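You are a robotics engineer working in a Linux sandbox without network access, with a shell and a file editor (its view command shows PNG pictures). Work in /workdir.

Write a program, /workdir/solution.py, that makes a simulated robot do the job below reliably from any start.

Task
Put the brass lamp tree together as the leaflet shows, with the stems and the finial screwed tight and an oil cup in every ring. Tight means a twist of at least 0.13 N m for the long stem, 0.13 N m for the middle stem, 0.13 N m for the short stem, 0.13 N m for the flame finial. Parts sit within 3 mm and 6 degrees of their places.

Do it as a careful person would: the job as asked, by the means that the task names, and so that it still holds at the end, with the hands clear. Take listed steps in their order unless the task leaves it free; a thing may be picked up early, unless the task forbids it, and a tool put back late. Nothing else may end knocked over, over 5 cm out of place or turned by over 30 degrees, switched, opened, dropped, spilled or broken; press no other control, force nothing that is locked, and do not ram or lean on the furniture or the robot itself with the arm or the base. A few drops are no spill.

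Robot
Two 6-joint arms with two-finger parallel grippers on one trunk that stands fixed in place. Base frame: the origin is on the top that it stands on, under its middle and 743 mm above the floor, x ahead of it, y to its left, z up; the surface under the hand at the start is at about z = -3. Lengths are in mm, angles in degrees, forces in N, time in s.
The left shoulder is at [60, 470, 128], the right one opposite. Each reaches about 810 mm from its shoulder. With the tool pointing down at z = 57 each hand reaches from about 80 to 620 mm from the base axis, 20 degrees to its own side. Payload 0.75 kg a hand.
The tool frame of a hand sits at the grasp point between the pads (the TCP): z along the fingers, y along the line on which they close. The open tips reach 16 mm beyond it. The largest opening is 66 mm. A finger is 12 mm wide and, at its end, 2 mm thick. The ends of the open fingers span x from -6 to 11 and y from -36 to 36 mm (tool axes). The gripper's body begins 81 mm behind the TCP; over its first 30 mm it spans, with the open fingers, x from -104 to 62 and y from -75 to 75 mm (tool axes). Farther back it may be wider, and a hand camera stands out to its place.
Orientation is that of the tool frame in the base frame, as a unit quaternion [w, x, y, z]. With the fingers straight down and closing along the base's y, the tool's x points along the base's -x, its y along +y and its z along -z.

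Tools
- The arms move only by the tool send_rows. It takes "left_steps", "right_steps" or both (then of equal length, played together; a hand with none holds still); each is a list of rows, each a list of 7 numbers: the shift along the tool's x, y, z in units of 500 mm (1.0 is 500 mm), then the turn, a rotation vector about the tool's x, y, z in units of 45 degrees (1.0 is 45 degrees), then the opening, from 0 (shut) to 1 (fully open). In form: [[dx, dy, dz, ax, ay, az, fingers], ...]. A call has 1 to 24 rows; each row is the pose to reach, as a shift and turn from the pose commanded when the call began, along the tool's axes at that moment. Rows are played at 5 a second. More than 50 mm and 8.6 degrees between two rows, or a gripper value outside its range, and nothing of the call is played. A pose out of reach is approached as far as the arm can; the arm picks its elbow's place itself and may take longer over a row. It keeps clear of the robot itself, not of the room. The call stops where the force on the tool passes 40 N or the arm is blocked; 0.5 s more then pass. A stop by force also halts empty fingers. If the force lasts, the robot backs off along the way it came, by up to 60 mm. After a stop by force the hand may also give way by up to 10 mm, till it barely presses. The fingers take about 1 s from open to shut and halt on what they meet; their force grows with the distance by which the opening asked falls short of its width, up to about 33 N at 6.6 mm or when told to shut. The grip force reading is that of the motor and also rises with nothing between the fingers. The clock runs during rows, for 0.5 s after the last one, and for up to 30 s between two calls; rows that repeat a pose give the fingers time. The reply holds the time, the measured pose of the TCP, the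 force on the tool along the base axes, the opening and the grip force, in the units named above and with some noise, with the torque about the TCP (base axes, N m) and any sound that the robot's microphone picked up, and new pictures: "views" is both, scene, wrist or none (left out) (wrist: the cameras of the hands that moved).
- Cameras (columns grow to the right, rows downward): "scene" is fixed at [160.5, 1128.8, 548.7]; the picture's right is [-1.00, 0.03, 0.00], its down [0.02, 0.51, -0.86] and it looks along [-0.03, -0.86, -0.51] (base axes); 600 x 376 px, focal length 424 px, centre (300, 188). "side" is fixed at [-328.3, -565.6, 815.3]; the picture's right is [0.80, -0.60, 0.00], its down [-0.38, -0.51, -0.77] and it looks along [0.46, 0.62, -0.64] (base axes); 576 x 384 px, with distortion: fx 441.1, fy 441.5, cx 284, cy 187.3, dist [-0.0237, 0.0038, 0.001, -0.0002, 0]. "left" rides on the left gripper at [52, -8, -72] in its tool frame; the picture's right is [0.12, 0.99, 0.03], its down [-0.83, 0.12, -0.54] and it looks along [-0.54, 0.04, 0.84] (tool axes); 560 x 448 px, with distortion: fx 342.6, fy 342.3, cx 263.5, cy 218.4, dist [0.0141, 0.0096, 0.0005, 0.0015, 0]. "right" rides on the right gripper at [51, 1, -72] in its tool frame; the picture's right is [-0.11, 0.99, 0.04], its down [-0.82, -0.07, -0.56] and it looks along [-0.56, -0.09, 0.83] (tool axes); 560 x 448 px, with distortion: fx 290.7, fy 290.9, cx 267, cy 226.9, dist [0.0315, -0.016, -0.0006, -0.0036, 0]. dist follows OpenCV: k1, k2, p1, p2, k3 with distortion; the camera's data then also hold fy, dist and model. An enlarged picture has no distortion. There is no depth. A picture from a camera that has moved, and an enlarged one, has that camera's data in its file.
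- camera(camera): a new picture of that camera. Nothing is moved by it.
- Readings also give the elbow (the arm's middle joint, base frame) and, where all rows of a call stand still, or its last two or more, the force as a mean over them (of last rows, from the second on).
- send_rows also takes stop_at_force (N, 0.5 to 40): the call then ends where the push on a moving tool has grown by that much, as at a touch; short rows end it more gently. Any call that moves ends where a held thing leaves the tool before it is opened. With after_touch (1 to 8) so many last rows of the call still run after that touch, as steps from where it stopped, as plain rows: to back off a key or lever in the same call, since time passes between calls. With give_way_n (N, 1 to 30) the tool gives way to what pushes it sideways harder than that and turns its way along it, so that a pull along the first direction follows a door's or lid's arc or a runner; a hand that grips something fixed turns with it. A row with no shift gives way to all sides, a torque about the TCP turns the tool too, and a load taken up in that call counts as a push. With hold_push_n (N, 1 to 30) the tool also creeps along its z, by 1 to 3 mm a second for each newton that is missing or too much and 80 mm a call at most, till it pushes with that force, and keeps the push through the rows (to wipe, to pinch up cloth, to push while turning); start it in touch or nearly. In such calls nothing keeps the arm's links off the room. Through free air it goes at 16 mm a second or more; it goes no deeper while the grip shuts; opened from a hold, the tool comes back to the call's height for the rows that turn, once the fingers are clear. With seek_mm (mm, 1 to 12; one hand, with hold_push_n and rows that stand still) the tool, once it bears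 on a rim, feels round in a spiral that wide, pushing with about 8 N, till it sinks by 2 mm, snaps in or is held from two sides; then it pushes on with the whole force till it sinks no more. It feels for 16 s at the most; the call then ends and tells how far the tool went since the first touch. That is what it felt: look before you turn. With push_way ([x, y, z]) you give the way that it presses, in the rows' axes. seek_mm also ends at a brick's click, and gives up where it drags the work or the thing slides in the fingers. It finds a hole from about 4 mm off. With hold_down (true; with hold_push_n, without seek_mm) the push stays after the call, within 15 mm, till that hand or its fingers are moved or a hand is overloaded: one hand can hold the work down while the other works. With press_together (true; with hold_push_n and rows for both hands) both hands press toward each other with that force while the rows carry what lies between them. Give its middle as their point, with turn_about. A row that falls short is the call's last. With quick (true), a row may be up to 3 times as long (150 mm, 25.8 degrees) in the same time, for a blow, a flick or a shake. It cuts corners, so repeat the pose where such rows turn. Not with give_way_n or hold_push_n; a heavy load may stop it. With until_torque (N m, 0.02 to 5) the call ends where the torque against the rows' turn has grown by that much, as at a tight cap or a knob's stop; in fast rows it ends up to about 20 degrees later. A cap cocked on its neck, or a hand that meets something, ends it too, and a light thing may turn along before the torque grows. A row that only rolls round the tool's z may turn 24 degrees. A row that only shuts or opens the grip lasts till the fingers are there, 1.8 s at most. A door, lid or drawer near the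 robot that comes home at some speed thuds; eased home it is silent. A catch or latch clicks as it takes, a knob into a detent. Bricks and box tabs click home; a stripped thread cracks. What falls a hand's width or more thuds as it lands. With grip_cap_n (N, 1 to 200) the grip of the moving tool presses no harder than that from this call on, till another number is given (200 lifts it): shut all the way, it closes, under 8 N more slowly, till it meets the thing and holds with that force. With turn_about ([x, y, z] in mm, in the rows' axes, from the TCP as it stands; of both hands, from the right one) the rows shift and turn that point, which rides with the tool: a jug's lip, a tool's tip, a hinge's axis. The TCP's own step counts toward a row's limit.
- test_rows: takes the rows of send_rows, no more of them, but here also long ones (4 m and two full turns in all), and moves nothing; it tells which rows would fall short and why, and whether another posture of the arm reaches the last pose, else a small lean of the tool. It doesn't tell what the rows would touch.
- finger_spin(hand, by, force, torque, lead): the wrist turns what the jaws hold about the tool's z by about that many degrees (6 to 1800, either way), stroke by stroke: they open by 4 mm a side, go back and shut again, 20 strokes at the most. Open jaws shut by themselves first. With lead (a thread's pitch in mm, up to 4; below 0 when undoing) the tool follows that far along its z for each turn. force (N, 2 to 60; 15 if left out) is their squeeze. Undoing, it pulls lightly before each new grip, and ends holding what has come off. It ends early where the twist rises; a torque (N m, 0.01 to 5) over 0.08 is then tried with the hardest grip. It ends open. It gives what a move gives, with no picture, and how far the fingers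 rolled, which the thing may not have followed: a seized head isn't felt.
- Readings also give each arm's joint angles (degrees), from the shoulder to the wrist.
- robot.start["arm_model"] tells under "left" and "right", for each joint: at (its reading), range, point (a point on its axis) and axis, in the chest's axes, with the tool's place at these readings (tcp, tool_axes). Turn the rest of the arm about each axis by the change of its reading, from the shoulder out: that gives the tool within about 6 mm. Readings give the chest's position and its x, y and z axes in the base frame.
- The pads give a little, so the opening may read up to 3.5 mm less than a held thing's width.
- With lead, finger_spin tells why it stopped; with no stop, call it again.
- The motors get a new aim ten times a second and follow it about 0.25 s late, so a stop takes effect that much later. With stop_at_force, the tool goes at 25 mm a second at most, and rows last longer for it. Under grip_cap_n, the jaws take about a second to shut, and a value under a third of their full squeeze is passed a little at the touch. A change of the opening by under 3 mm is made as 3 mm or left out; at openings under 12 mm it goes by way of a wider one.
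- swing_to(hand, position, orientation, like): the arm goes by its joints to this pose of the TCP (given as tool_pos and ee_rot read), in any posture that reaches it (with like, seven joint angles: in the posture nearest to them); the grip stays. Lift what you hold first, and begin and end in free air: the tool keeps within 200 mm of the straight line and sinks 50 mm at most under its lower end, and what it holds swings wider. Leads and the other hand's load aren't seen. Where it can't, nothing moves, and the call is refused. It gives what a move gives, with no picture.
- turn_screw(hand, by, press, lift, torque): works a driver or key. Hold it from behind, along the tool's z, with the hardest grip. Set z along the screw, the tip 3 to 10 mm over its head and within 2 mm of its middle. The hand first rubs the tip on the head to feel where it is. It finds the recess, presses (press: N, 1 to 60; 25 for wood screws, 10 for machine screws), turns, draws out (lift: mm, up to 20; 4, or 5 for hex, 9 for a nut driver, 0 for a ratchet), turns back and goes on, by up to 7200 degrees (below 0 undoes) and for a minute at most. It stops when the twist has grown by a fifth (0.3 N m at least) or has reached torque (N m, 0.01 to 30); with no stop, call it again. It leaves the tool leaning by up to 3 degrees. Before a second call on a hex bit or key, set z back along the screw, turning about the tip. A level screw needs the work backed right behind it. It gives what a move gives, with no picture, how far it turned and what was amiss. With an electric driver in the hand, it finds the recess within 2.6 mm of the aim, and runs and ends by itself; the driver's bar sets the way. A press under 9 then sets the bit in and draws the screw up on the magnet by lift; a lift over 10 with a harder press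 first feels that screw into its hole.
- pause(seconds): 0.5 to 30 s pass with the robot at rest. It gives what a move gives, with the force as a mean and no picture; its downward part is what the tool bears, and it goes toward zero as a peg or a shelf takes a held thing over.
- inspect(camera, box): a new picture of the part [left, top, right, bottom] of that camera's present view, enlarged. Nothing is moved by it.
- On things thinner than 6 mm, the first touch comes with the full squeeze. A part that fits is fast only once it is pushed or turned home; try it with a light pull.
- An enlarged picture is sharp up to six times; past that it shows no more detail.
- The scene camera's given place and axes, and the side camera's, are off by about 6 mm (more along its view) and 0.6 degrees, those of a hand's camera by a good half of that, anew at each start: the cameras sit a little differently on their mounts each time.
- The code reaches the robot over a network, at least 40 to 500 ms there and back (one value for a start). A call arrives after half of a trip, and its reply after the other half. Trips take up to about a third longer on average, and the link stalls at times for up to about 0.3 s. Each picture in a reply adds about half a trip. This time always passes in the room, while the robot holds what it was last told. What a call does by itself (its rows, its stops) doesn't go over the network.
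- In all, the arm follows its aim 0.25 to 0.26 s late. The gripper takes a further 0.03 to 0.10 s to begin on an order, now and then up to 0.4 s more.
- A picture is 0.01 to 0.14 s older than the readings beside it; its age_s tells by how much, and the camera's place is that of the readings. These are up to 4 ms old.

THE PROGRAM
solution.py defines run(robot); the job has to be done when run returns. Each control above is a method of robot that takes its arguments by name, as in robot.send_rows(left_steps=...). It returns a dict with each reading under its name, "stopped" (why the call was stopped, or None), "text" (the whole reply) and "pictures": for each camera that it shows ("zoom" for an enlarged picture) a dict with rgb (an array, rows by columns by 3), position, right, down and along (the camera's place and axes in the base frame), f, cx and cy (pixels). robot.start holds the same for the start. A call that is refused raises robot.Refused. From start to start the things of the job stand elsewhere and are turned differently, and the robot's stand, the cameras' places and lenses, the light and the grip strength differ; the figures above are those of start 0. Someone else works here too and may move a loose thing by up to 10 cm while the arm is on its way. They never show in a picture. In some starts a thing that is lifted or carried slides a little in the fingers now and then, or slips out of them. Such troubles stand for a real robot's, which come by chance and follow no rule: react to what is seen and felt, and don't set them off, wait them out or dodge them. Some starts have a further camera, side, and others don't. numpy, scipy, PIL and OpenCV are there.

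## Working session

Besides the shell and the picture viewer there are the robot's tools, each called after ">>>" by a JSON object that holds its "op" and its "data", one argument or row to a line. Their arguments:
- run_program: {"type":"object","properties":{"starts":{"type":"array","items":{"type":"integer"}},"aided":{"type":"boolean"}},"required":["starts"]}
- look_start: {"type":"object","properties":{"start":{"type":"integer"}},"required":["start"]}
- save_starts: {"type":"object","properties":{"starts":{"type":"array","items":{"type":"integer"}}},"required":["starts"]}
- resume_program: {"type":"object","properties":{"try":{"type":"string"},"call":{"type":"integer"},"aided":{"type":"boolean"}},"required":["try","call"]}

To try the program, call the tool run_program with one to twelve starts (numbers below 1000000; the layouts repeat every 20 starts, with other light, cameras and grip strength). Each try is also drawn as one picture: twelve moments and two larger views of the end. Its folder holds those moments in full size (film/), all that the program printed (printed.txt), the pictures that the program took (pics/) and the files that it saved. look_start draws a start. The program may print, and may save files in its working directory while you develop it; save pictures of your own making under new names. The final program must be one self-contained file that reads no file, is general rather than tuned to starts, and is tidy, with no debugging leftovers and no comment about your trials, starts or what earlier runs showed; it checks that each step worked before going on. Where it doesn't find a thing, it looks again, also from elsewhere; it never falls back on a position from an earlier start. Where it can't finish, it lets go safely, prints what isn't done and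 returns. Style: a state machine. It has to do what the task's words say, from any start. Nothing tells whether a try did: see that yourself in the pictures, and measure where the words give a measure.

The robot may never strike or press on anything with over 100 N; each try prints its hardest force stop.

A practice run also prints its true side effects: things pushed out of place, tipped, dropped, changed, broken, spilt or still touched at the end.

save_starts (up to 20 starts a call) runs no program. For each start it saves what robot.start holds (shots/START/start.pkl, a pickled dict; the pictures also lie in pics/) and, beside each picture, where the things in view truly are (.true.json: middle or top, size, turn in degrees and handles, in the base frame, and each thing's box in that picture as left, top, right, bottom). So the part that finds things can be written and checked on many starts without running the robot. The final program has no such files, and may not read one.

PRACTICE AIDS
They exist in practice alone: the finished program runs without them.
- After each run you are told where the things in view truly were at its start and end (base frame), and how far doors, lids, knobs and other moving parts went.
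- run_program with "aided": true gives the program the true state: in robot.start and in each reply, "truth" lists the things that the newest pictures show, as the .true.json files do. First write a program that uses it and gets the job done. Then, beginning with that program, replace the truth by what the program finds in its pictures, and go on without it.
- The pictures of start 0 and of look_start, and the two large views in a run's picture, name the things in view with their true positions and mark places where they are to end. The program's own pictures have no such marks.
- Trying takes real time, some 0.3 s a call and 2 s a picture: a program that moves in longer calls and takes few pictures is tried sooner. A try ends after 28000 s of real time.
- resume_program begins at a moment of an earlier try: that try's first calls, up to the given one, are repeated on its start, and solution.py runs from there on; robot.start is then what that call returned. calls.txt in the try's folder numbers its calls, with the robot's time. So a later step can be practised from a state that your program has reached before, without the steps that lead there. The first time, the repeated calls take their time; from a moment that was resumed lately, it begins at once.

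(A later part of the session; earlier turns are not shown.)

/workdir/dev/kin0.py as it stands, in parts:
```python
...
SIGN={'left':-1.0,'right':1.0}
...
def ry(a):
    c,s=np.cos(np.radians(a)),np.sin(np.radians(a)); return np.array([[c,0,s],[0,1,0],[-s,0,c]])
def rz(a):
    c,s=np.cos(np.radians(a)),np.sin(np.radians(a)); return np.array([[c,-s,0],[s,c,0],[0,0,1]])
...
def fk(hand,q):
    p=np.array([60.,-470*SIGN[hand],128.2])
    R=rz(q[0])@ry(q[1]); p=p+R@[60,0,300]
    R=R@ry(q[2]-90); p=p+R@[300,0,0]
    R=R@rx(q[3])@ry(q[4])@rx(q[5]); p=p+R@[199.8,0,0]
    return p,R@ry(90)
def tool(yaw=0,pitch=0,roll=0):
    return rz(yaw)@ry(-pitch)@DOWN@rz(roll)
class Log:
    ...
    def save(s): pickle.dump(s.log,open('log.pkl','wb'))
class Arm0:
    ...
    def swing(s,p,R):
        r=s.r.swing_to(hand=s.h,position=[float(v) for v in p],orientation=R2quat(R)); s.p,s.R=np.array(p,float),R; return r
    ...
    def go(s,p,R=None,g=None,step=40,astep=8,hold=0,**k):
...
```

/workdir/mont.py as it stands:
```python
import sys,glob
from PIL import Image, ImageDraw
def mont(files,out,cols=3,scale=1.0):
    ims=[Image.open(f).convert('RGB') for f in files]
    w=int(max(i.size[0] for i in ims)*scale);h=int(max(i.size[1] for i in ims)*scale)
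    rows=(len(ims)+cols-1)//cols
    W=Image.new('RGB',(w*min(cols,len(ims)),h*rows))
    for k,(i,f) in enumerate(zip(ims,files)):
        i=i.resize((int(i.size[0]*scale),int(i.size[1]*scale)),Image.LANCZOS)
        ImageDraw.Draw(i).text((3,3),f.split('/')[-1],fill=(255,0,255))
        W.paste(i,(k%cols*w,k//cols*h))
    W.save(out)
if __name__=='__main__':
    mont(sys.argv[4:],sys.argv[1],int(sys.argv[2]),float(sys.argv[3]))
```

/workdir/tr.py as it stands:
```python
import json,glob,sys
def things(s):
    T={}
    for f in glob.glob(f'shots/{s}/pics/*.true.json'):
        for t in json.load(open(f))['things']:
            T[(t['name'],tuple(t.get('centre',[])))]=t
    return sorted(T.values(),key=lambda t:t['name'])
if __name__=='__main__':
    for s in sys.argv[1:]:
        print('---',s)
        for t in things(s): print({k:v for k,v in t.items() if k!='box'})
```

```bash
cd /workdir && cat > dev/notes_of.py <<'E'
import pickle,sys,re
STD=re.compile(r'^(clock|left_|right_|chest|left joints allow|right joints allow)')
def extra(t): return ' | '.join(l for l in t.split('\n') if not STD.match(l))
if __name__=='__main__':
    L=pickle.load(open(sys.argv[1]+'/log.pkl','rb'))
    for i,(n,k,r) in enumerate(L):
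        e=extra(r['text'])
        if e and n!='inspect': print(i,n,r.get('clock'),e[:400],r.get('left_joint angles'),r.get('right_joint angles'))
E
for s in 0 5 12; do python3 dev/notes_of.py runs/003_start$s; done; ls runs/003_start0/pics | wc -l;  python3 mont.py /tmp/a.png 4 0.8 $(ls runs/003_start0/pics/*left.png | sed -n '2,7p;24,27p') $(ls runs/003_start12/pics/*right.png | sed -n '2,3p')
```

```text
1 test_rows None every row is in reach None None
2 test_rows None left hand would fall short: row 1 (row 1: the arm is stretched; short by 292.0 mm and 0.0 degrees; no clear posture reaches the last pose from here) None None
14 send_rows 34.6 left hand out of reach, approached as far as the arm can: row 4 (row 4: joint 5 at its end (1 is at the shoulder); short by 18.0 mm and 3.0 degrees) [58.4, 34.8, 0.0, 40.7, -5.6, 125.4, -15.1] [0.1, -3.7, 0.0, 99.4, 0.0, 85.5, -0.3]
1 test_rows None every row is in reach None None
2 test_rows None left hand would fall short: row 1 (row 1: joint 5 at its end (1 is at the shoulder); short by 340.0 mm and 0.0 degrees; no clear posture reaches the last pose from here) None None
14 send_rows 32.2 left hand out of reach, approached as far as the arm can: row 1 (row 1: the arm would meet the other arm; short by 32.0 mm and 6.0 degrees) [60.5, 23.0, 0.0, 77.6, 2.5, 95.0, 9.7] [63.1, 36.8, 0.0, 26.6, 0.0, 116.7, 62.1]
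15 send_rows 35.7 left hand out of reach, approached as far as the arm can: row 13 (row 13: the arm would meet the robot's body; short by 17.0 mm and 6.0 degrees) [42.5, -30.0, 0.0, 151.3, 14.3, 58.3, 79.1] [63.1, 36.8, 0.0, 26.6, 0.0, 116.7, 62.2]
24 send_rows 61.3 left hand out of reach, approached as far as the arm can: row 4 (row 4: the arm would meet the robot's body; short by 3.0 mm and 4.0 degrees) [103.8, 15.6, 0.0, 93.9, 6.3, 74.4, 53.2] [63.1, 36.8, 0.0, 26.6, 0.0, 116.7, 62.2]
25 send_rows 64.4 left hand out of reach, approached as far as the arm can: row 11 (row 11: joint 6 at its end (1 is at the shoulder); short by 4.0 mm and 2.0 degrees) [130.4, 10.2, 0.0, 117.2, -14.5, 43.4, 175.0] [63.1, 36.8, 0.0, 26.6, 0.0, 116.7, 62.2]
26 send_rows 66.8 left hand out of reach, approached as far as the arm can: row 7 (row 7: the arm would meet the robot's body; short by 9.0 mm and 3.0 degrees) | stops so far: 1, the hardest at 44 N | stopped in row 7 (left hand): the force on the tool passed its limit at 44 N (the readings are from after the stop); the commanded pose is now the measured one [114.5, 20.6, 0.0, 103.6, -8.8, 49.6, 100.7] [63.1, 37.0, 0.0, 26.2, -0.3, 117.1, 62.1]
27 pause 69.6 stops so far: 1, the hardest at 44 N [114.5, 20.6, 0.0, 103.6, -8.8, 49.6, 100.8] [63.1, 37.0, 0.0, 26.2, -0.3, 117.1, 62.1]
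28 send_rows 70.6 stops so far: 1, the hardest at 44 N [114.5, 20.6, 0.0, 103.6, -8.8, 49.6, 100.8] [63.1, 37.0, 0.0, 26.2, -0.3, 117.1, 62.1]
29 send_rows 71.5 stops so far: 1, the hardest at 44 N [114.5, 20.5, 0.0, 103.8, -8.8, 49.4, 100.8] [63.1, 37.0, 0.0, 26.2, -0.3, 117.1, 62.1]
30 send_rows 72.5 stops so far: 1, the hardest at 44 N [114.5, 20.4, 0.0, 103.9, -8.8, 49.3, 100.8] [63.1, 37.0, 0.0, 26.2, -0.3, 117.1, 62.1]
31 send_rows 73.5 stops so far: 1, the hardest at 44 N [114.5, 20.2, 0.0, 104.2, -8.8, 49.2, 100.8] [63.1, 37.0, 0.0, 26.2, -0.3, 117.1, 62.1]
32 send_rows 74.4 stops so far: 1, the hardest at 44 N [114.5, 20.1, 0.0, 104.5, -8.8, 49.1, 100.8] [63.1, 37.0, 0.0, 26.2, -0.3, 117.1, 62.1]
33 send_rows 75.4 stops so far: 1, the hardest at 44 N [114.5, 19.9, 0.0, 104.7, -8.8, 49.0, 100.8] [63.1, 37.0, 0.0, 26.2, -0.3, 117.1, 62.1]
34 send_rows 76.3 stops so far: 1, the hardest at 44 N [114.5, 19.9, 0.0, 104.7, -8.8, 49.0, 100.8] [63.1, 37.0, 0.0, 26.2, -0.3, 117.1, 62.1]
35 send_rows 77.3 stops so far: 1, the hardest at 44 N [114.5, 19.9, 0.0, 104.7, -8.8, 49.0, 100.8] [63.1, 37.0, 0.0, 26.2, -0.3, 117.1, 62.1]
36 send_rows 78.2 stops so far: 1, the hardest at 44 N [114.5, 19.9, 0.0, 104.7, -8.8, 49.3, 100.8] [63.1, 37.0, 0.0, 26.2, -0.3, 117.1, 62.1]
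37 send_rows 79.2 stops so far: 1, the hardest at 44 N [114.6, 19.9, 0.0, 104.7, -8.8, 49.3, 100.8] [63.1, 37.0, 0.0, 26.2, -0.3, 117.1, 62.1]
38 send_rows 80.1 stops so far: 1, the hardest at 44 N [114.6, 19.9, 0.0, 104.7, -8.8, 49.4, 100.8] [63.1, 37.0, 0.0, 26.2, -0.3, 117.1, 62.1]
39 send_rows 81.1 stops so far: 1, the hardest at 44 N [114.6, 19.9, 0.0, 104.5, -8.8, 49.5, 100.9] [63.1, 37.0, 0.0, 26.2, -0.3, 117.1, 62.1]
40 send_rows 82.0 stops so far: 1, the hardest at 44 N [114.7, 20.1, 0.0, 104.2, -8.8, 49.6, 101.0] [63.1, 37.0, 0.0, 26.2, -0.3, 117.1, 62.1]
41 send_rows 83.0 stops so far: 1, the hardest at 44 N [114.8, 20.3, 0.0, 103.9, -8.8, 49.8, 101.0] [63.1, 37.0, 0.0, 26.2, -0.3, 117.1, 62.1]
42 send_rows 83.9 stops so far: 1, the hardest at 44 N [115.0, 20.3, 0.0, 103.9, -8.8, 49.8, 101.2] [63.1, 37.0, 0.0, 26.2, -0.3, 117.1, 62.1]
43 send_rows 84.9 stops so far: 1, the hardest at 44 N [115.0, 20.3, 0.0, 103.9, -8.8, 49.8, 101.3] [63.1, 37.0, 0.0, 26.2, -0.3, 117.1, 62.1]
44 send_rows 85.9 stops so far: 1, the hardest at 44 N [115.2, 20.3, 0.0, 103.9, -8.8, 49.8, 101.5] [63.1, 37.0, 0.0, 26.2, -0.3, 117.1, 62.1]
45 send_rows 86.9 stops so far: 1, the hardest at 44 N [115.2, 20.3, 0.0, 103.9, -8.8, 49.6, 101.6] [63.1, 37.0, 0.0, 26.2, -0.3, 117.1, 62.1]
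46 send_rows 88.0 stops so far: 1, the hardest at 44 N [115.4, 20.3, 0.0, 103.9, -8.8, 49.6, 101.8] [63.1, 37.0, 0.0, 26.2, -0.3, 117.1, 62.1]
47 send_rows 89.0 stops so far: 1, the hardest at 44 N [115.6, 20.3, 0.0, 104.0, -8.8, 49.6, 102.0] [63.1, 37.0, 0.0, 26.2, -0.3, 117.1, 62.1]
48 send_rows 89.9 stops so far: 1, the hardest at 44 N [115.6, 20.3, 0.0, 104.1, -8.8, 49.6, 102.0] [63.1, 37.0, 0.0, 26.2, -0.3, 117.1, 62.1]
49 send_rows 90.9 stops so far: 1, the hardest at 44 N [115.6, 20.3, 0.0, 104.1, -8.8, 49.6, 102.0] [63.1, 37.0, 0.0, 26.2, -0.3, 117.1, 62.1]
50 send_rows 91.8 stops so far: 1, the hardest at 44 N [115.6, 20.3, 0.0, 104.1, -8.8, 49.6, 102.0] [63.1, 37.0, 0.0, 26.2, -0.3, 117.1, 62.1]
51 send_rows 92.8 stops so far: 1, the hardest at 44 N [115.6, 20.3, 0.0, 104.1, -8.8, 49.7, 102.0] [63.1, 37.0, 0.0, 26.2, -0.3, 117.1, 62.1]
52 send_rows 93.8 stops so far: 1, the hardest at 44 N [115.4, 20.3, 0.0, 104.1, -8.8, 49.7, 101.8] [63.1, 37.0, 0.0, 26.2, -0.3, 117.1, 62.1]
53 send_rows 94.7 stops so far: 1, the hardest at 44 N [115.4, 20.3, 0.0, 103.9, -8.8, 49.9, 101.7] [63.1, 37.0, 0.0, 26.2, -0.3, 117.1, 62.1]
54 send_rows 95.7 stops so far: 1, the hardest at 44 N [115.2, 20.3, 0.0, 103.8, -8.8, 49.9, 101.6] [63.1, 37.0, 0.0, 26.2, -0.3, 117.1, 62.1]
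55 send_rows 96.6 stops so far: 1, the hardest at 44 N [115.2, 20.3, 0.0, 103.8, -8.8, 49.9, 101.6] [63.1, 37.0, 0.0, 26.2, -0.3, 117.1, 62.1]
56 send_rows 97.6 stops so far: 1, the hardest at 44 N [115.1, 20.3, 0.0, 103.6, -8.7, 50.0, 101.4] [63.1, 37.0, 0.0, 26.2, -0.3, 117.1, 62.1]
57 send_rows 98.5 stops so far: 1, the hardest at 44 N [115.1, 20.3, 0.0, 103.6, -8.7, 50.1, 101.4] [63.1, 37.0, 0.0, 26.2, -0.3, 117.1, 62.1]
58 send_rows 99.5 stops so far: 1, the hardest at 44 N [115.1, 20.3, 0.0, 103.6, -8.7, 50.2, 101.4] [63.1, 37.0, 0.0, 26.2, -0.3, 117.1, 62.1]
59 send_rows 100.5 stops so far: 1, the hardest at 44 N [115.1, 20.3, 0.0, 103.5, -8.7, 50.5, 101.4] [63.1, 37.0, 0.0, 26.2, -0.3, 117.1, 62.1]
60 send_rows 101.4 stops so far: 1, the hardest at 44 N [115.1, 20.3, 0.0, 103.5, -8.7, 50.6, 101.4] [63.1, 37.0, 0.0, 26.2, -0.3, 117.1, 62.1]
61 send_rows 102.4 stops so far: 1, the hardest at 44 N [115.1, 20.3, 0.0, 103.4, -8.6, 50.8, 101.4] [63.1, 37.0, 0.0, 26.2, -0.3, 117.1, 62.1]
62 send_rows 103.4 stops so far: 1, the hardest at 44 N [115.1, 20.3, 0.0, 103.3, -8.6, 50.8, 101.4] [63.1, 37.0, 0.0, 26.2, -0.3, 117.1, 62.1]
63 send_rows 104.3 stops so far: 1, the hardest at 44 N [115.1, 20.3, 0.0, 103.3, -8.6, 50.6, 101.4] [63.1, 37.0, 0.0, 26.2, -0.3, 117.1, 62.1]
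64 send_rows 105.3 stops so far: 1, the hardest at 44 N [115.1, 20.3, 0.0, 103.3, -8.6, 50.4, 101.3] [63.1, 37.0, 0.0, 26.2, -0.3, 117.1, 62.1]
65 send_rows 106.2 stops so far: 1, the hardest at 44 N [115.1, 20.3, 0.0, 103.3, -8.6, 50.4, 101.3] [63.1, 37.0, 0.0, 26.2, -0.3, 117.1, 62.1]
66 send_rows 107.2 stops so far: 1, the hardest at 44 N [115.1, 20.3, 0.0, 103.3, -8.6, 50.1, 101.3] [63.1, 37.0, 0.0, 26.2, -0.3, 117.1, 62.1]
67 send_rows 108.2 stops so far: 1, the hardest at 44 N [115.0, 20.3, 0.0, 103.3, -8.6, 50.0, 101.3] [63.1, 37.0, 0.0, 26.2, -0.3, 117.1, 62.1]
68 send_rows 109.1 stops so far: 1, the hardest at 44 N [115.0, 20.5, 0.0, 103.3, -8.6, 49.9, 101.3] [63.1, 37.0, 0.0, 26.2, -0.3, 117.1, 62.1]
69 send_rows 110.1 stops so far: 1, the hardest at 44 N [115.0, 20.5, 0.0, 103.3, -8.6, 49.9, 101.3] [63.1, 37.0, 0.0, 26.2, -0.3, 117.1, 62.1]
70 send_rows 111.8 stops so far: 1, the hardest at 44 N [115.0, 20.5, 0.0, 103.3, -8.7, 49.5, 101.3] [63.1, 37.0, 0.0, 26.2, -0.3, 117.1, 62.1]
71 send_rows 113.5 stops so far: 1, the hardest at 44 N [115.0, 20.5, 0.0, 103.3, -8.4, 49.5, 101.3] [63.1, 37.0, 0.0, 26.2, -0.3, 117.1, 62.1]
72 send_rows 115.2 stops so far: 1, the hardest at 44 N [115.0, 20.5, 0.0, 103.3, -8.5, 49.6, 101.3] [63.1, 37.0, 0.0, 26.2, -0.3, 117.1, 62.1]
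73 send_rows 116.9 stops so far: 1, the hardest at 44 N [114.9, 20.5, 0.0, 103.3, -8.3, 49.7, 101.1] [63.1, 37.0, 0.0, 26.2, -0.3, 117.1, 62.1]
74 send_rows 119.0 left hand out of reach, approached as far as the arm can: row 6 (row 6: joint 6 at its end (1 is at the shoulder); short by 20.0 mm and 4.0 degrees) | stops so far: 1, the hardest at 44 N [144.3, -0.7, 0.0, 125.7, -11.4, 53.3, 174.9] [63.1, 37.0, 0.0, 26.2, -0.3, 117.1, 62.1]
75 swing_to 121.4 stops so far: 1, the hardest at 44 N [144.3, -0.7, 0.0, 125.7, -11.4, 53.3, 175.0] [14.9, -14.3, 0.0, 104.0, -0.1, 91.3, 14.7]
76 send_rows 124.4 stops so far: 1, the hardest at 44 N [144.3, -0.7, 0.0, 125.7, -11.4, 53.3, 175.0] [56.4, -8.8, 0.0, 100.0, 2.7, 82.2, -19.2]
77 send_rows 126.7 stops so far: 1, the hardest at 44 N [144.3, -0.7, 0.0, 125.7, -11.4, 53.3, 175.0] [66.7, 15.9, 0.0, 76.8, -13.4, 103.3, -43.3]
78 send_rows 131.1 stops so far: 1, the hardest at 44 N [144.3, -0.7, 0.0, 125.7, -11.4, 53.3, 175.0] [40.5, 14.0, 0.0, 72.9, 10.8, 100.0, 64.4]
79 send_rows 135.4 stops so far: 1, the hardest at 44 N [144.3, -0.7, 0.0, 125.7, -11.4, 53.3, 175.0] [67.8, 5.2, 0.0, 97.6, 4.2, 71.7, -31.2]
80 send_rows 137.7 stops so far: 1, the hardest at 44 N [144.3, -0.7, 0.0, 125.7, -11.4, 53.3, 175.0] [70.7, 31.7, 0.0, 63.5, 2.5, 95.8, 15.3]
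81 send_rows 140.2 stops so far: 1, the hardest at 44 N [144.3, -0.7, 0.0, 125.7, -11.4, 53.3, 175.0] [56.6, -7.3, 0.0, 97.1, -5.7, 96.0, -49.9]
82 send_rows 143.4 stops so far: 1, the hardest at 44 N [144.3, -0.7, 0.0, 125.7, -11.4, 53.3, 175.0] [64.6, 15.9, 0.0, 72.0, 7.8, 101.8, 43.5]
83 send_rows 145.6 stops so far: 1, the hardest at 44 N [144.3, -0.7, 0.0, 125.7, -11.4, 53.3, 175.0] [46.7, 23.7, 0.0, 62.9, 4.3, 99.8, 41.5]
84 send_rows 147.8 stops so far: 1, the hardest at 44 N [144.3, -0.7, 0.0, 125.7, -11.4, 53.3, 175.0] [40.0, 2.4, 0.0, 86.2, -3.7, 116.9, -8.4]
85 send_rows 150.1 stops so far: 1, the hardest at 44 N [144.3, -0.7, 0.0, 125.7, -11.4, 53.3, 175.0] [45.5, -12.1, 0.0, 106.5, 3.2, 90.4, 39.7]
86 send_rows 152.4 stops so far: 1, the hardest at 44 N [144.3, -0.7, 0.0, 125.7, -11.4, 53.3, 175.0] [59.3, 40.5, 0.0, 47.6, 5.5, 115.3, 15.3]
87 send_rows 154.9 stops so far: 1, the hardest at 44 N [144.3, -0.7, 0.0, 125.7, -11.4, 53.3, 175.0] [37.6, -2.4, 0.0, 103.6, -6.4, 85.9, -46.6]
88 send_rows 156.8 stops so far: 1, the hardest at 44 N [144.3, -0.7, 0.0, 125.7, -11.4, 53.3, 175.0] [50.3, -21.7, 0.0, 129.8, -2.4, 74.6, -49.4]
89 send_rows 160.1 stops so far: 1, the hardest at 44 N [144.3, -0.7, 0.0, 125.7, -11.4, 53.3, 175.0] [42.6, -11.5, 0.0, 105.8, -0.1, 87.2, 25.3]
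90 send_rows 162.0 stops so far: 1, the hardest at 44 N [144.3, -0.7, 0.0, 125.7, -11.4, 53.3, 175.0] [54.6, 7.5, 0.0, 81.1, 3.6, 95.4, 55.3]
91 send_rows 166.7 stops so far: 1, the hardest at 44 N [144.3, -0.7, 0.0, 125.7, -11.4, 53.3, 175.0] [76.3, 27.1, 0.0, 61.9, -16.4, 101.2, -63.3]
92 send_rows 168.6 stops so far: 1, the hardest at 44 N [144.3, -0.7, 0.0, 125.7, -11.4, 53.3, 175.0] [59.2, 31.3, 0.0, 51.6, -18.8, 112.4, -55.7]
93 send_rows 170.5 stops so far: 1, the hardest at 44 N [144.3, -0.7, 0.0, 125.7, -11.4, 53.3, 175.0] [43.0, 9.3, 0.0, 90.8, 2.0, 80.6, -70.5]
94 send_rows 174.6 stops so far: 1, the hardest at 44 N [144.3, -0.7, 0.0, 125.7, -11.4, 53.3, 175.0] [52.8, 2.1, 0.0, 87.1, 0.2, 92.9, 57.2]
95 send_rows 176.5 stops so far: 1, the hardest at 44 N [144.3, -0.7, 0.0, 125.7, -11.4, 53.3, 175.0] [37.7, 4.2, 0.0, 95.3, 1.2, 86.9, 10.9]
96 send_rows 179.4 stops so far: 1, the hardest at 44 N [144.3, -0.7, 0.0, 125.7, -11.4, 53.3, 175.0] [61.2, -5.6, 0.0, 117.1, 3.0, 65.9, -37.3]
97 send_rows 181.5 stops so far: 1, the hardest at 44 N [144.3, -0.7, 0.0, 125.7, -11.4, 53.3, 175.0] [67.1, 11.2, 0.0, 75.5, 4.3, 93.1, -69.1]
98 send_rows 184.6 stops so far: 1, the hardest at 44 N [144.3, -0.7, 0.0, 125.7, -11.4, 53.3, 175.0] [58.3, 6.3, 0.0, 98.7, 0.0, 76.5, 2.4]
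99 pause 187.4 stops so far: 1, the hardest at 44 N [144.3, -0.7, 0.0, 125.7, -11.4, 53.3, 175.0] [58.3, 6.3, 0.0, 99.0, 0.0, 76.3, 2.7]
100 send_rows 188.3 stops so far: 1, the hardest at 44 N [144.3, -0.7, 0.0, 125.7, -11.4, 53.3, 175.0] [58.2, 6.3, 0.0, 99.0, 0.0, 76.2, 2.7]
101 send_rows 189.3 stops so far: 1, the hardest at 44 N [144.3, -0.7, 0.0, 125.7, -11.4, 53.3, 175.0] [58.0, 6.3, 0.0, 99.0, 0.0, 76.2, 2.7]
102 send_rows 190.2 stops so far: 1, the hardest at 44 N [144.3, -0.7, 0.0, 125.7, -11.4, 53.3, 175.0] [57.9, 6.3, 0.0, 99.0, 0.0, 76.2, 2.7]
103 send_rows 191.2 stops so far: 1, the hardest at 44 N [144.3, -0.7, 0.0, 125.7, -11.4, 53.3, 175.0] [57.9, 6.3, 0.0, 99.0, 0.0, 76.2, 2.7]
104 send_rows 192.1 stops so far: 1, the hardest at 44 N [144.3, -0.7, 0.0, 125.7, -11.4, 53.3, 175.0] [57.8, 6.3, 0.0, 99.0, 0.0, 76.2, 2.7]
105 send_rows 193.1 stops so far: 1, the hardest at 44 N [144.3, -0.7, 0.0, 125.7, -11.4, 53.3, 175.0] [57.6, 6.3, 0.0, 99.0, 0.0, 76.2, 2.5]
106 send_rows 194.2 stops so far: 1, the hardest at 44 N [144.3, -0.7, 0.0, 125.7, -11.4, 53.3, 175.0] [57.6, 6.3, 0.0, 99.0, 0.0, 76.2, 2.5]
107 send_rows 195.1 stops so far: 1, the hardest at 44 N [144.3, -0.7, 0.0, 125.7, -11.4, 53.3, 175.0] [57.6, 6.3, 0.0, 99.0, 0.0, 76.2, 2.5]
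108 send_rows 196.1 stops so far: 1, the hardest at 44 N [144.3, -0.7, 0.0, 125.7, -11.4, 53.3, 175.0] [57.6, 6.3, 0.0, 99.0, 0.0, 76.2, 2.5]
109 send_rows 197.1 stops so far: 1, the hardest at 44 N [144.3, -0.7, 0.0, 125.7, -11.4, 53.3, 175.0] [57.6, 6.3, 0.0, 99.0, 0.0, 76.2, 2.5]
110 send_rows 198.0 stops so far: 1, the hardest at 44 N [144.3, -0.7, 0.0, 125.7, -11.4, 53.3, 175.0] [57.6, 6.3, 0.0, 99.0, 0.0, 76.2, 2.5]
111 send_rows 199.0 stops so far: 1, the hardest at 44 N [144.3, -0.7, 0.0, 125.7, -11.4, 53.3, 175.0] [57.6, 6.3, 0.0, 99.0, 0.0, 76.2, 2.8]
112 send_rows 199.9 stops so far: 1, the hardest at 44 N [144.3, -0.7, 0.0, 125.7, -11.4, 53.3, 175.0] [57.7, 6.3, 0.0, 99.0, 0.0, 76.2, 2.9]
113 send_rows 200.9 stops so far: 1, the hardest at 44 N [144.3, -0.7, 0.0, 125.7, -11.4, 53.3, 175.0] [58.0, 6.3, 0.0, 99.1, 0.0, 76.2, 3.1]
114 send_rows 201.8 stops so far: 1, the hardest at 44 N [144.3, -0.7, 0.0, 125.7, -11.4, 53.3, 175.0] [58.0, 6.3, 0.0, 99.1, 0.0, 76.2, 3.2]
115 send_rows 202.8 stops so far: 1, the hardest at 44 N [144.3, -0.7, 0.0, 125.7, -11.4, 53.3, 175.0] [58.0, 6.3, 0.0, 99.1, 0.0, 76.2, 3.3]
116 send_rows 203.8 stops so far: 1, the hardest at 44 N [144.3, -0.7, 0.0, 125.7, -11.4, 53.3, 175.0] [58.0, 6.3, 0.0, 99.1, 0.0, 76.2, 3.3]
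117 send_rows 204.8 stops so far: 1, the hardest at 44 N [144.3, -0.7, 0.0, 125.7, -11.4, 53.3, 175.0] [58.1, 6.3, 0.0, 99.1, 0.0, 76.2, 3.3]
118 send_rows 205.7 stops so far: 1, the hardest at 44 N [144.3, -0.7, 0.0, 125.7, -11.4, 53.3, 175.0] [58.2, 6.3, 0.0, 99.0, 0.0, 76.2, 3.4]
119 send_rows 206.7 stops so far: 1, the hardest at 44 N [144.3, -0.7, 0.0, 125.7, -11.4, 53.3, 175.0] [58.3, 6.3, 0.0, 99.0, 0.0, 76.3, 3.5]
120 send_rows 207.6 stops so far: 1, the hardest at 44 N [144.3, -0.7, 0.0, 125.7, -11.4, 53.3, 175.0] [58.3, 6.3, 0.0, 98.9, 0.0, 76.3, 3.5]
121 send_rows 208.6 stops so far: 1, the hardest at 44 N [144.3, -0.7, 0.0, 125.7, -11.4, 53.3, 175.0] [58.3, 6.3, 0.0, 98.9, 0.0, 76.3, 3.5]
122 send_rows 209.5 stops so far: 1, the hardest at 44 N [144.3, -0.7, 0.0, 125.7, -11.4, 53.3, 175.0] [58.3, 6.3, 0.0, 98.9, 0.0, 76.3, 3.5]
123 send_rows 210.5 stops so far: 1, the hardest at 44 N [144.3, -0.7, 0.0, 125.7, -11.4, 53.3, 175.0] [58.3, 6.3, 0.0, 98.9, 0.0, 76.3, 3.5]
124 send_rows 211.4 stops so far: 1, the hardest at 44 N [144.3, -0.7, 0.0, 125.7, -11.4, 53.3, 175.0] [58.3, 6.3, 0.0, 98.9, 0.0, 76.3, 3.5]
125 send_rows 212.4 stops so far: 1, the hardest at 44 N [144.3, -0.7, 0.0, 125.7, -11.4, 53.3, 175.0] [58.3, 6.2, 0.0, 99.1, 0.0, 76.2, 3.5]
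126 send_rows 213.4 stops so far: 1, the hardest at 44 N [144.3, -0.7, 0.0, 125.7, -11.4, 53.3, 175.0] [58.3, 6.2, 0.0, 99.2, 0.0, 76.1, 3.5]
127 send_rows 214.3 stops so far: 1, the hardest at 44 N [144.3, -0.7, 0.0, 125.7, -11.4, 53.3, 175.0] [58.3, 6.0, 0.0, 99.4, 0.0, 76.1, 3.4]
128 send_rows 215.3 stops so far: 1, the hardest at 44 N [144.3, -0.7, 0.0, 125.7, -11.4, 53.3, 175.0] [58.3, 6.0, 0.0, 99.4, 0.0, 76.1, 3.4]
129 send_rows 216.3 stops so far: 1, the hardest at 44 N [144.3, -0.7, 0.0, 125.7, -11.4, 53.3, 175.0] [58.3, 5.9, 0.0, 99.4, 0.0, 76.3, 3.3]
130 send_rows 217.2 stops so far: 1, the hardest at 44 N [144.3, -0.7, 0.0, 125.7, -11.4, 53.3, 175.0] [58.3, 5.8, 0.0, 99.4, 0.0, 76.4, 3.3]
131 send_rows 218.2 stops so far: 1, the hardest at 44 N [144.3, -0.7, 0.0, 125.7, -11.4, 53.3, 175.0] [58.3, 5.7, 0.0, 99.4, 0.0, 76.5, 3.3]
132 send_rows 219.1 stops so far: 1, the hardest at 44 N [144.3, -0.7, 0.0, 125.7, -11.4, 53.3, 175.0] [58.3, 5.6, 0.0, 99.4, 0.0, 76.7, 3.3]
133 send_rows 220.1 stops so far: 1, the hardest at 44 N [144.3, -0.7, 0.0, 125.7, -11.4, 53.3, 175.0] [58.3, 5.6, 0.0, 99.4, 0.0, 76.9, 3.3]
134 send_rows 221.0 stops so far: 1, the hardest at 44 N [144.3, -0.7, 0.0, 125.7, -11.4, 53.3, 175.0] [58.3, 5.6, 0.0, 99.4, 0.0, 76.9, 3.3]
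135 send_rows 222.0 stops so far: 1, the hardest at 44 N [144.3, -0.7, 0.0, 125.7, -11.4, 53.3, 175.0] [58.3, 5.6, 0.0, 99.4, 0.0, 76.8, 3.3]
136 send_rows 223.0 stops so far: 1, the hardest at 44 N [144.3, -0.7, 0.0, 125.7, -11.4, 53.3, 175.0] [58.3, 5.6, 0.0, 99.4, 0.0, 76.7, 3.3]
137 send_rows 223.9 stops so far: 1, the hardest at 44 N [144.3, -0.7, 0.0, 125.7, -11.4, 53.3, 175.0] [58.3, 5.6, 0.0, 99.4, 0.0, 76.5, 3.3]
138 send_rows 224.9 stops so far: 1, the hardest at 44 N [144.3, -0.7, 0.0, 125.7, -11.4, 53.3, 175.0] [58.3, 5.6, 0.0, 99.4, 0.0, 76.3, 3.3]
139 send_rows 225.9 stops so far: 1, the hardest at 44 N [144.3, -0.7, 0.0, 125.7, -11.4, 53.3, 175.0] [58.3, 5.6, 0.0, 99.4, 0.0, 76.2, 3.3]
140 send_rows 226.8 stops so far: 1, the hardest at 44 N [144.3, -0.7, 0.0, 125.7, -11.4, 53.3, 175.0] [58.3, 5.6, 0.0, 99.6, 0.0, 76.0, 3.3]
141 send_rows 227.8 stops so far: 1, the hardest at 44 N [144.3, -0.7, 0.0, 125.7, -11.4, 53.3, 175.0] [58.3, 5.6, 0.0, 99.8, 0.0, 75.6, 3.3]
142 send_rows 229.6 stops so far: 1, the hardest at 44 N [144.3, -0.7, 0.0, 125.7, -11.4, 53.3, 175.0] [58.3, 5.6, 0.0, 99.8, -0.1, 76.0, 3.3]
143 send_rows 231.4 stops so far: 1, the hardest at 44 N [144.3, -0.7, 0.0, 125.7, -11.4, 53.3, 175.0] [58.3, 5.6, 0.0, 99.8, -0.2, 75.8, 3.3]
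144 send_rows 233.1 stops so far: 1, the hardest at 44 N [144.3, -0.7, 0.0, 125.7, -11.4, 53.3, 175.0] [58.3, 5.6, 0.0, 99.8, -0.2, 75.9, 3.2]
145 send_rows 234.8 stops so far: 1, the hardest at 44 N [144.3, -0.7, 0.0, 125.7, -11.4, 53.3, 175.0] [58.3, 5.6, 0.0, 99.8, -0.1, 75.9, 3.1]
146 send_rows 237.1 stops so far: 1, the hardest at 44 N [144.3, -0.7, 0.0, 125.7, -11.4, 53.3, 175.0] [14.3, -14.1, 0.0, 105.0, -0.2, 91.0, 13.7]
1 test_rows None every row is in reach None None
2 test_rows None left hand would fall short: row 1 (row 1: the arm is stretched; short by 355.0 mm and 0.0 degrees; no clear posture reaches the last pose from here) None None
14 send_rows 30.1 left hand out of reach, approached as far as the arm can: row 4 (row 4: joint 5 at its end (1 is at the shoulder); short by 19.0 mm and 4.0 degrees) [58.4, 35.6, 0.0, 39.9, -5.4, 125.6, -14.7] [49.9, 6.1, 0.0, 70.9, -0.1, 104.3, 49.6]
112
```

View /tmp/a.png

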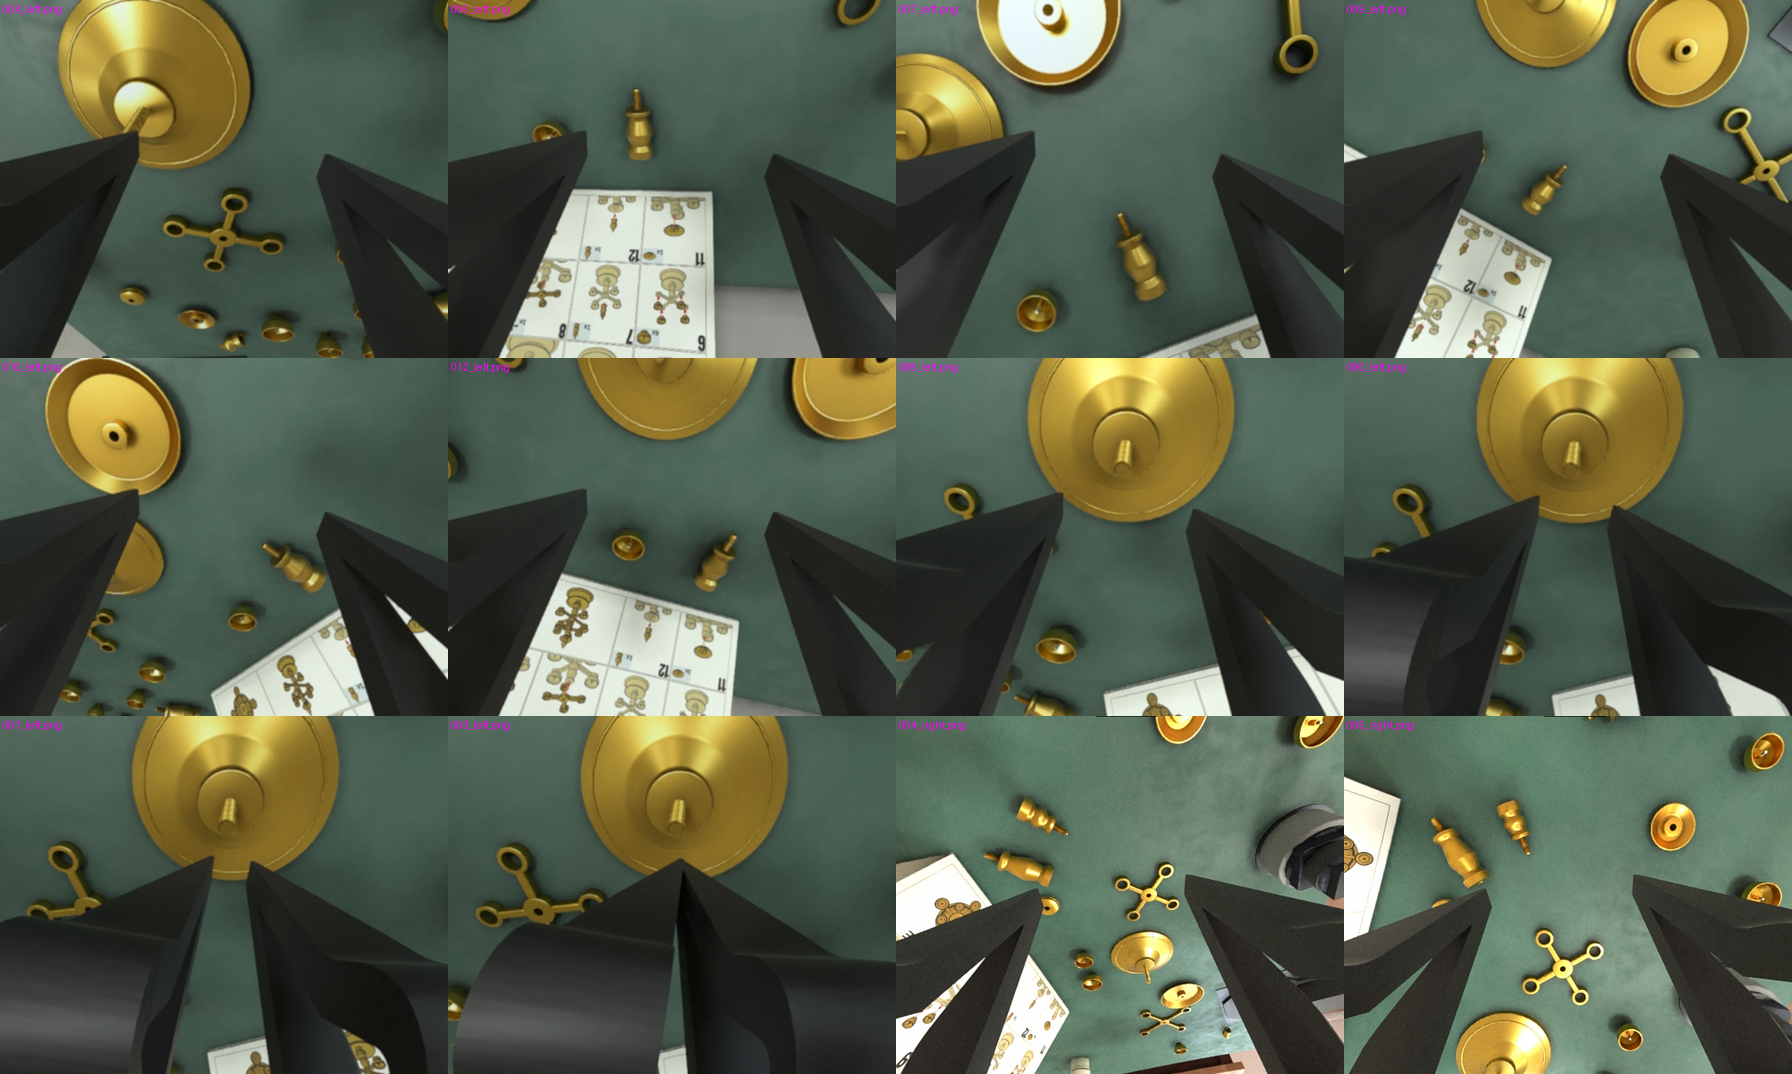

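```bash
cd /workdir
cat >> dev/kin0.py <<'E'
LIM=np.array([[-175,175],[-104,70],[2,178],[-175,175],[-105,126],[-175,175.]])
def ik(hand,p,R):
    w=np.array(p,float)-199.8*R[:,2]-[60.,-470*SIGN[hand],128.2]
    r=np.hypot(w[0],w[1]); d=np.hypot(r,w[2]); L1=np.hypot(60,300)
    if d>L1+300-1: return None
    q0=np.degrees(np.arctan2(w[1],w[0]))
    a=np.degrees(np.arccos((L1**2+d*d-300**2)/(2*L1*d))); b=np.degrees(np.arccos((L1**2+300**2-d*d)/(2*L1*300)))
    off=np.degrees(np.arctan2(60,300))
    q1=90-np.degrees(np.arctan2(w[2],r))-a-off; q2=180-b+off
    M=(rz(q0)@ry(q1+q2-90)).T@R@ry(-90)
    q4=np.degrees(np.arccos(np.clip(M[0,0],-1,1))); q3=np.degrees(np.arctan2(M[1,0],-M[2,0])); q5=np.degrees(np.arctan2(M[0,1],M[0,2]))
    q=np.array([q0,q1,q2,q3,q4,q5])
    return q if np.all(q>LIM[:,0]+1) and np.all(q<LIM[:,1]-1) else None
E
cat > dev/e2.py <<'E'
import cv2
def run(robot):
    robot=Log(robot)
    try: main(robot)
    finally: robot.save()
def zoom_all(robot,cam,pic,maxn=6):
    im=pic['rgb'].astype(float)
    m=((im[...,0]-im[...,2])/(im.sum(2)+20)>0.17).astype(np.uint8)
    n,lab,st,ce=cv2.connectedComponentsWithStats(m)
    H,W=m.shape; c=0
    for i in sorted(range(1,n),key=lambda i:np.hypot(ce[i][0]-W/2,ce[i][1]-H/2+40)):
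        x,y,w,h,a=st[i]
        if a<80 or x==0 or y==0 or x+w==W or y+h==H: continue
        robot.inspect(camera=cam,box=[int(max(0,x-6)),int(max(0,y-6)),int(min(W,x+w+6)),int(min(H,y+h+6))]); c+=1
        if c>=maxn: break
VIEWS=[('left',[290,620,150],35,-15,2),('left',[410,260,130],-30,-15,1),('left',[260,475,230],0,-15,1),('left',[380,340,75],-95,50,5),('left',[330,450,75],-115,45,3),('left',[330,400,240],0,0,0),
('right',[440,-200,130],35,-15,1),('right',[150,-280,140],65,-15,2),('right',[230,-40,150],68,-15,1),('right',[130,-130,140],75,-15,2),('right',[230,-330,85],115,48,6),('right',[270,-330,85],80,48,5),('right',[330,-400,240],0,0,0)]
def main(robot):
    A={h:Arm0(robot,h) for h in SIGN}
    for h in SIGN: A[h].swing([330,-SIGN[h]*400,240],tool())
    for h,p,yaw,pitch,n in VIEWS:
        a=A[h]; R=tool(yaw,pitch)
        a.go([a.p[0],a.p[1],max(a.p[2],160)])
        a.swing([p[0],p[1],max(p[2],160)],R)
        r=a.go(p,R,hold=2,views='wrist')
        if n: zoom_all(robot,h,r['pictures'][h],n)
    for cam in ('scene','side'):
        r=robot.camera(camera=cam); pc=r['pictures'][cam]
        for P,rad in (([330,400,340],190),([0,0,200],300),([60,470,30],200)):
            d=np.array(P)-pc['position']; z=d@pc['along']; u=pc['cx']+pc['f']*(d@pc['right'])/z; v=pc['cy']+pc['f']*(d@pc['down'])/z; k=pc['f']*rad/z
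            robot.inspect(camera=cam,box=[int(max(0,u-k)),int(max(0,v-k)),int(u+k),int(min(376,v+k))])
if __name__=='__main__':
    for h,p,yaw,pitch,n in VIEWS:
        q=ik(h,p,tool(yaw,pitch)); q2=ik(h,[p[0],p[1],max(160,p[2])],tool(yaw,pitch))
        print(None if q is None else (q.round(),np.abs(fk(h,q)[0]-p).max().round(3),np.abs(fk(h,q)[1]-tool(yaw,pitch)).max().round(4)),q2 is not None)
E
cat dev/kin0.py dev/e2.py > solution.py; python3 solution.py
```

```text
(array([ 33.,  -4., 111.,  -0.,  88.,  -2.]), np.float64(0.0), np.float64(0.0)) True
(array([-31.,  22.,  80.,  -0.,  93.,  -1.]), np.float64(0.0), np.float64(0.0)) True
(array([  1., -20., 112.,   0., 104.,   1.]), np.float64(0.0), np.float64(0.0)) True
(array([  4.,  11., 122., -54.,  69., 130.]), np.float64(0.0), np.float64(0.0)) True
(array([ 18.,  11., 119., -31.,  85., 146.]), np.float64(0.0), np.float64(0.0)) True
(array([-15., -15., 104.,  -0.,  91., -15.]), np.float64(0.0), np.float64(0.0)) True
(array([ 35.,  34.,  59.,   0., 101.,   0.]), np.float64(0.0), np.float64(0.0)) True
(array([ 65., -15., 125.,  -0.,  85.,  -0.]), np.float64(0.0), np.float64(0.0)) True
(array([ 68.,  33.,  58.,   0., 104.,   0.]), np.float64(0.0), np.float64(0.0)) True
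(array([78., 10., 96.,  1., 89.,  3.]), np.float64(0.0), np.float64(0.0)) True
(array([   1.,   -7.,  143.,   45.,   74., -138.]), np.float64(0.0), np.float64(0.0)) True
(array([  -2.,  -16.,  152.,   62.,   57., -124.]), np.float64(0.0), np.float64(0.0)) True
(array([ 15., -15., 104.,   0.,  91.,  15.]), np.float64(0.0), np.float64(0.0)) True
```

>>> {"op": "run_program", "data": {
  "starts": [0]
}}

```text
start 0: the program ran to its end; ended at 89 s after 77 calls; force stops 0; side effects: none; picture: runs/004_start0/film.png
truly, at the start (base frame, mm): lamp foot middle [239.0, 145.0, 35.0], turned -100.0 degrees; drip dish middle [218.0, 295.0, 5.0], turned -81.0 degrees; lamp collar middle [70.0, -115.0, 5.0], turned 73.0 degrees; large lamp cross middle [278.0, 475.0, 3.0], turned -111.0 degrees; large oil cup middle [152.0, 635.0, 11.0], turned 38.0 degrees; large oil cup middle [253.0, -220.0, 11.0], turned -114.0 degrees; large oil cup middle [416.0, 515.0, 11.0], turned -126.0 degrees; large oil cup middle [366.0, -55.0, 11.0], turned -13.0 degrees; small lamp cross middle [238.0, -21.0, 3.0], turned -30.0 degrees; small oil cup middle [377.0, -304.0, 11.0], turned -123.0 degrees; small oil cup middle [427.0, 142.0, 11.0], turned 165.0 degrees; small oil cup middle [372.0, -176.0, 11.0], turned 172.0 degrees; small oil cup middle [315.0, -289.0, 11.0], turned -38.0 degrees; crown dish middle [137.0, -196.0, 3.0], turned 41.0 degrees; long stem middle [460.0, -185.0, 14.0], turned -160.0 degrees; middle stem middle [429.0, 246.0, 12.0], turned 171.0 degrees
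truly, at the end (base frame, mm): lamp foot middle [239.0, 145.0, 35.0], turned -100.0 degrees; drip dish middle [218.0, 295.0, 5.0], turned -81.0 degrees; lamp collar middle [70.0, -115.0, 5.0], turned 73.0 degrees; large lamp cross middle [278.0, 475.0, 3.0], turned -111.0 degrees; large oil cup middle [152.0, 635.0, 11.0], turned 38.0 degrees; large oil cup middle [253.0, -220.0, 11.0], turned -114.0 degrees; large oil cup middle [416.0, 515.0, 11.0], turned -126.0 degrees; large oil cup middle [366.0, -55.0, 11.0], turned -13.0 degrees; small lamp cross middle [238.0, -21.0, 3.0], turned -30.0 degrees; small oil cup middle [377.0, -304.0, 11.0], turned -123.0 degrees; small oil cup middle [427.0, 142.0, 11.0], turned 165.0 degrees; small oil cup middle [372.0, -176.0, 11.0], turned 172.0 degrees; small oil cup middle [315.0, -289.0, 11.0], turned -38.0 degrees; crown dish middle [137.0, -196.0, 3.0], turned 41.0 degrees; long stem middle [460.0, -185.0, 14.0], turned -160.0 degrees; middle stem middle [429.0, 246.0, 12.0], turned 171.0 degrees
```

```bash
cd /workdir && sed -i "s/right joints allow)/right joints allow|stops so far)/" dev/notes_of.py; python3 dev/notes_of.py runs/004_start0; ls runs/004_start0/pics/*zoom.png | wc -l; python3 mont.py /tmp/a.png 7 0.5 runs/004_start0/pics/*zoom.png
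```

```text
70 camera None taken None None
74 camera None taken None None
34
```

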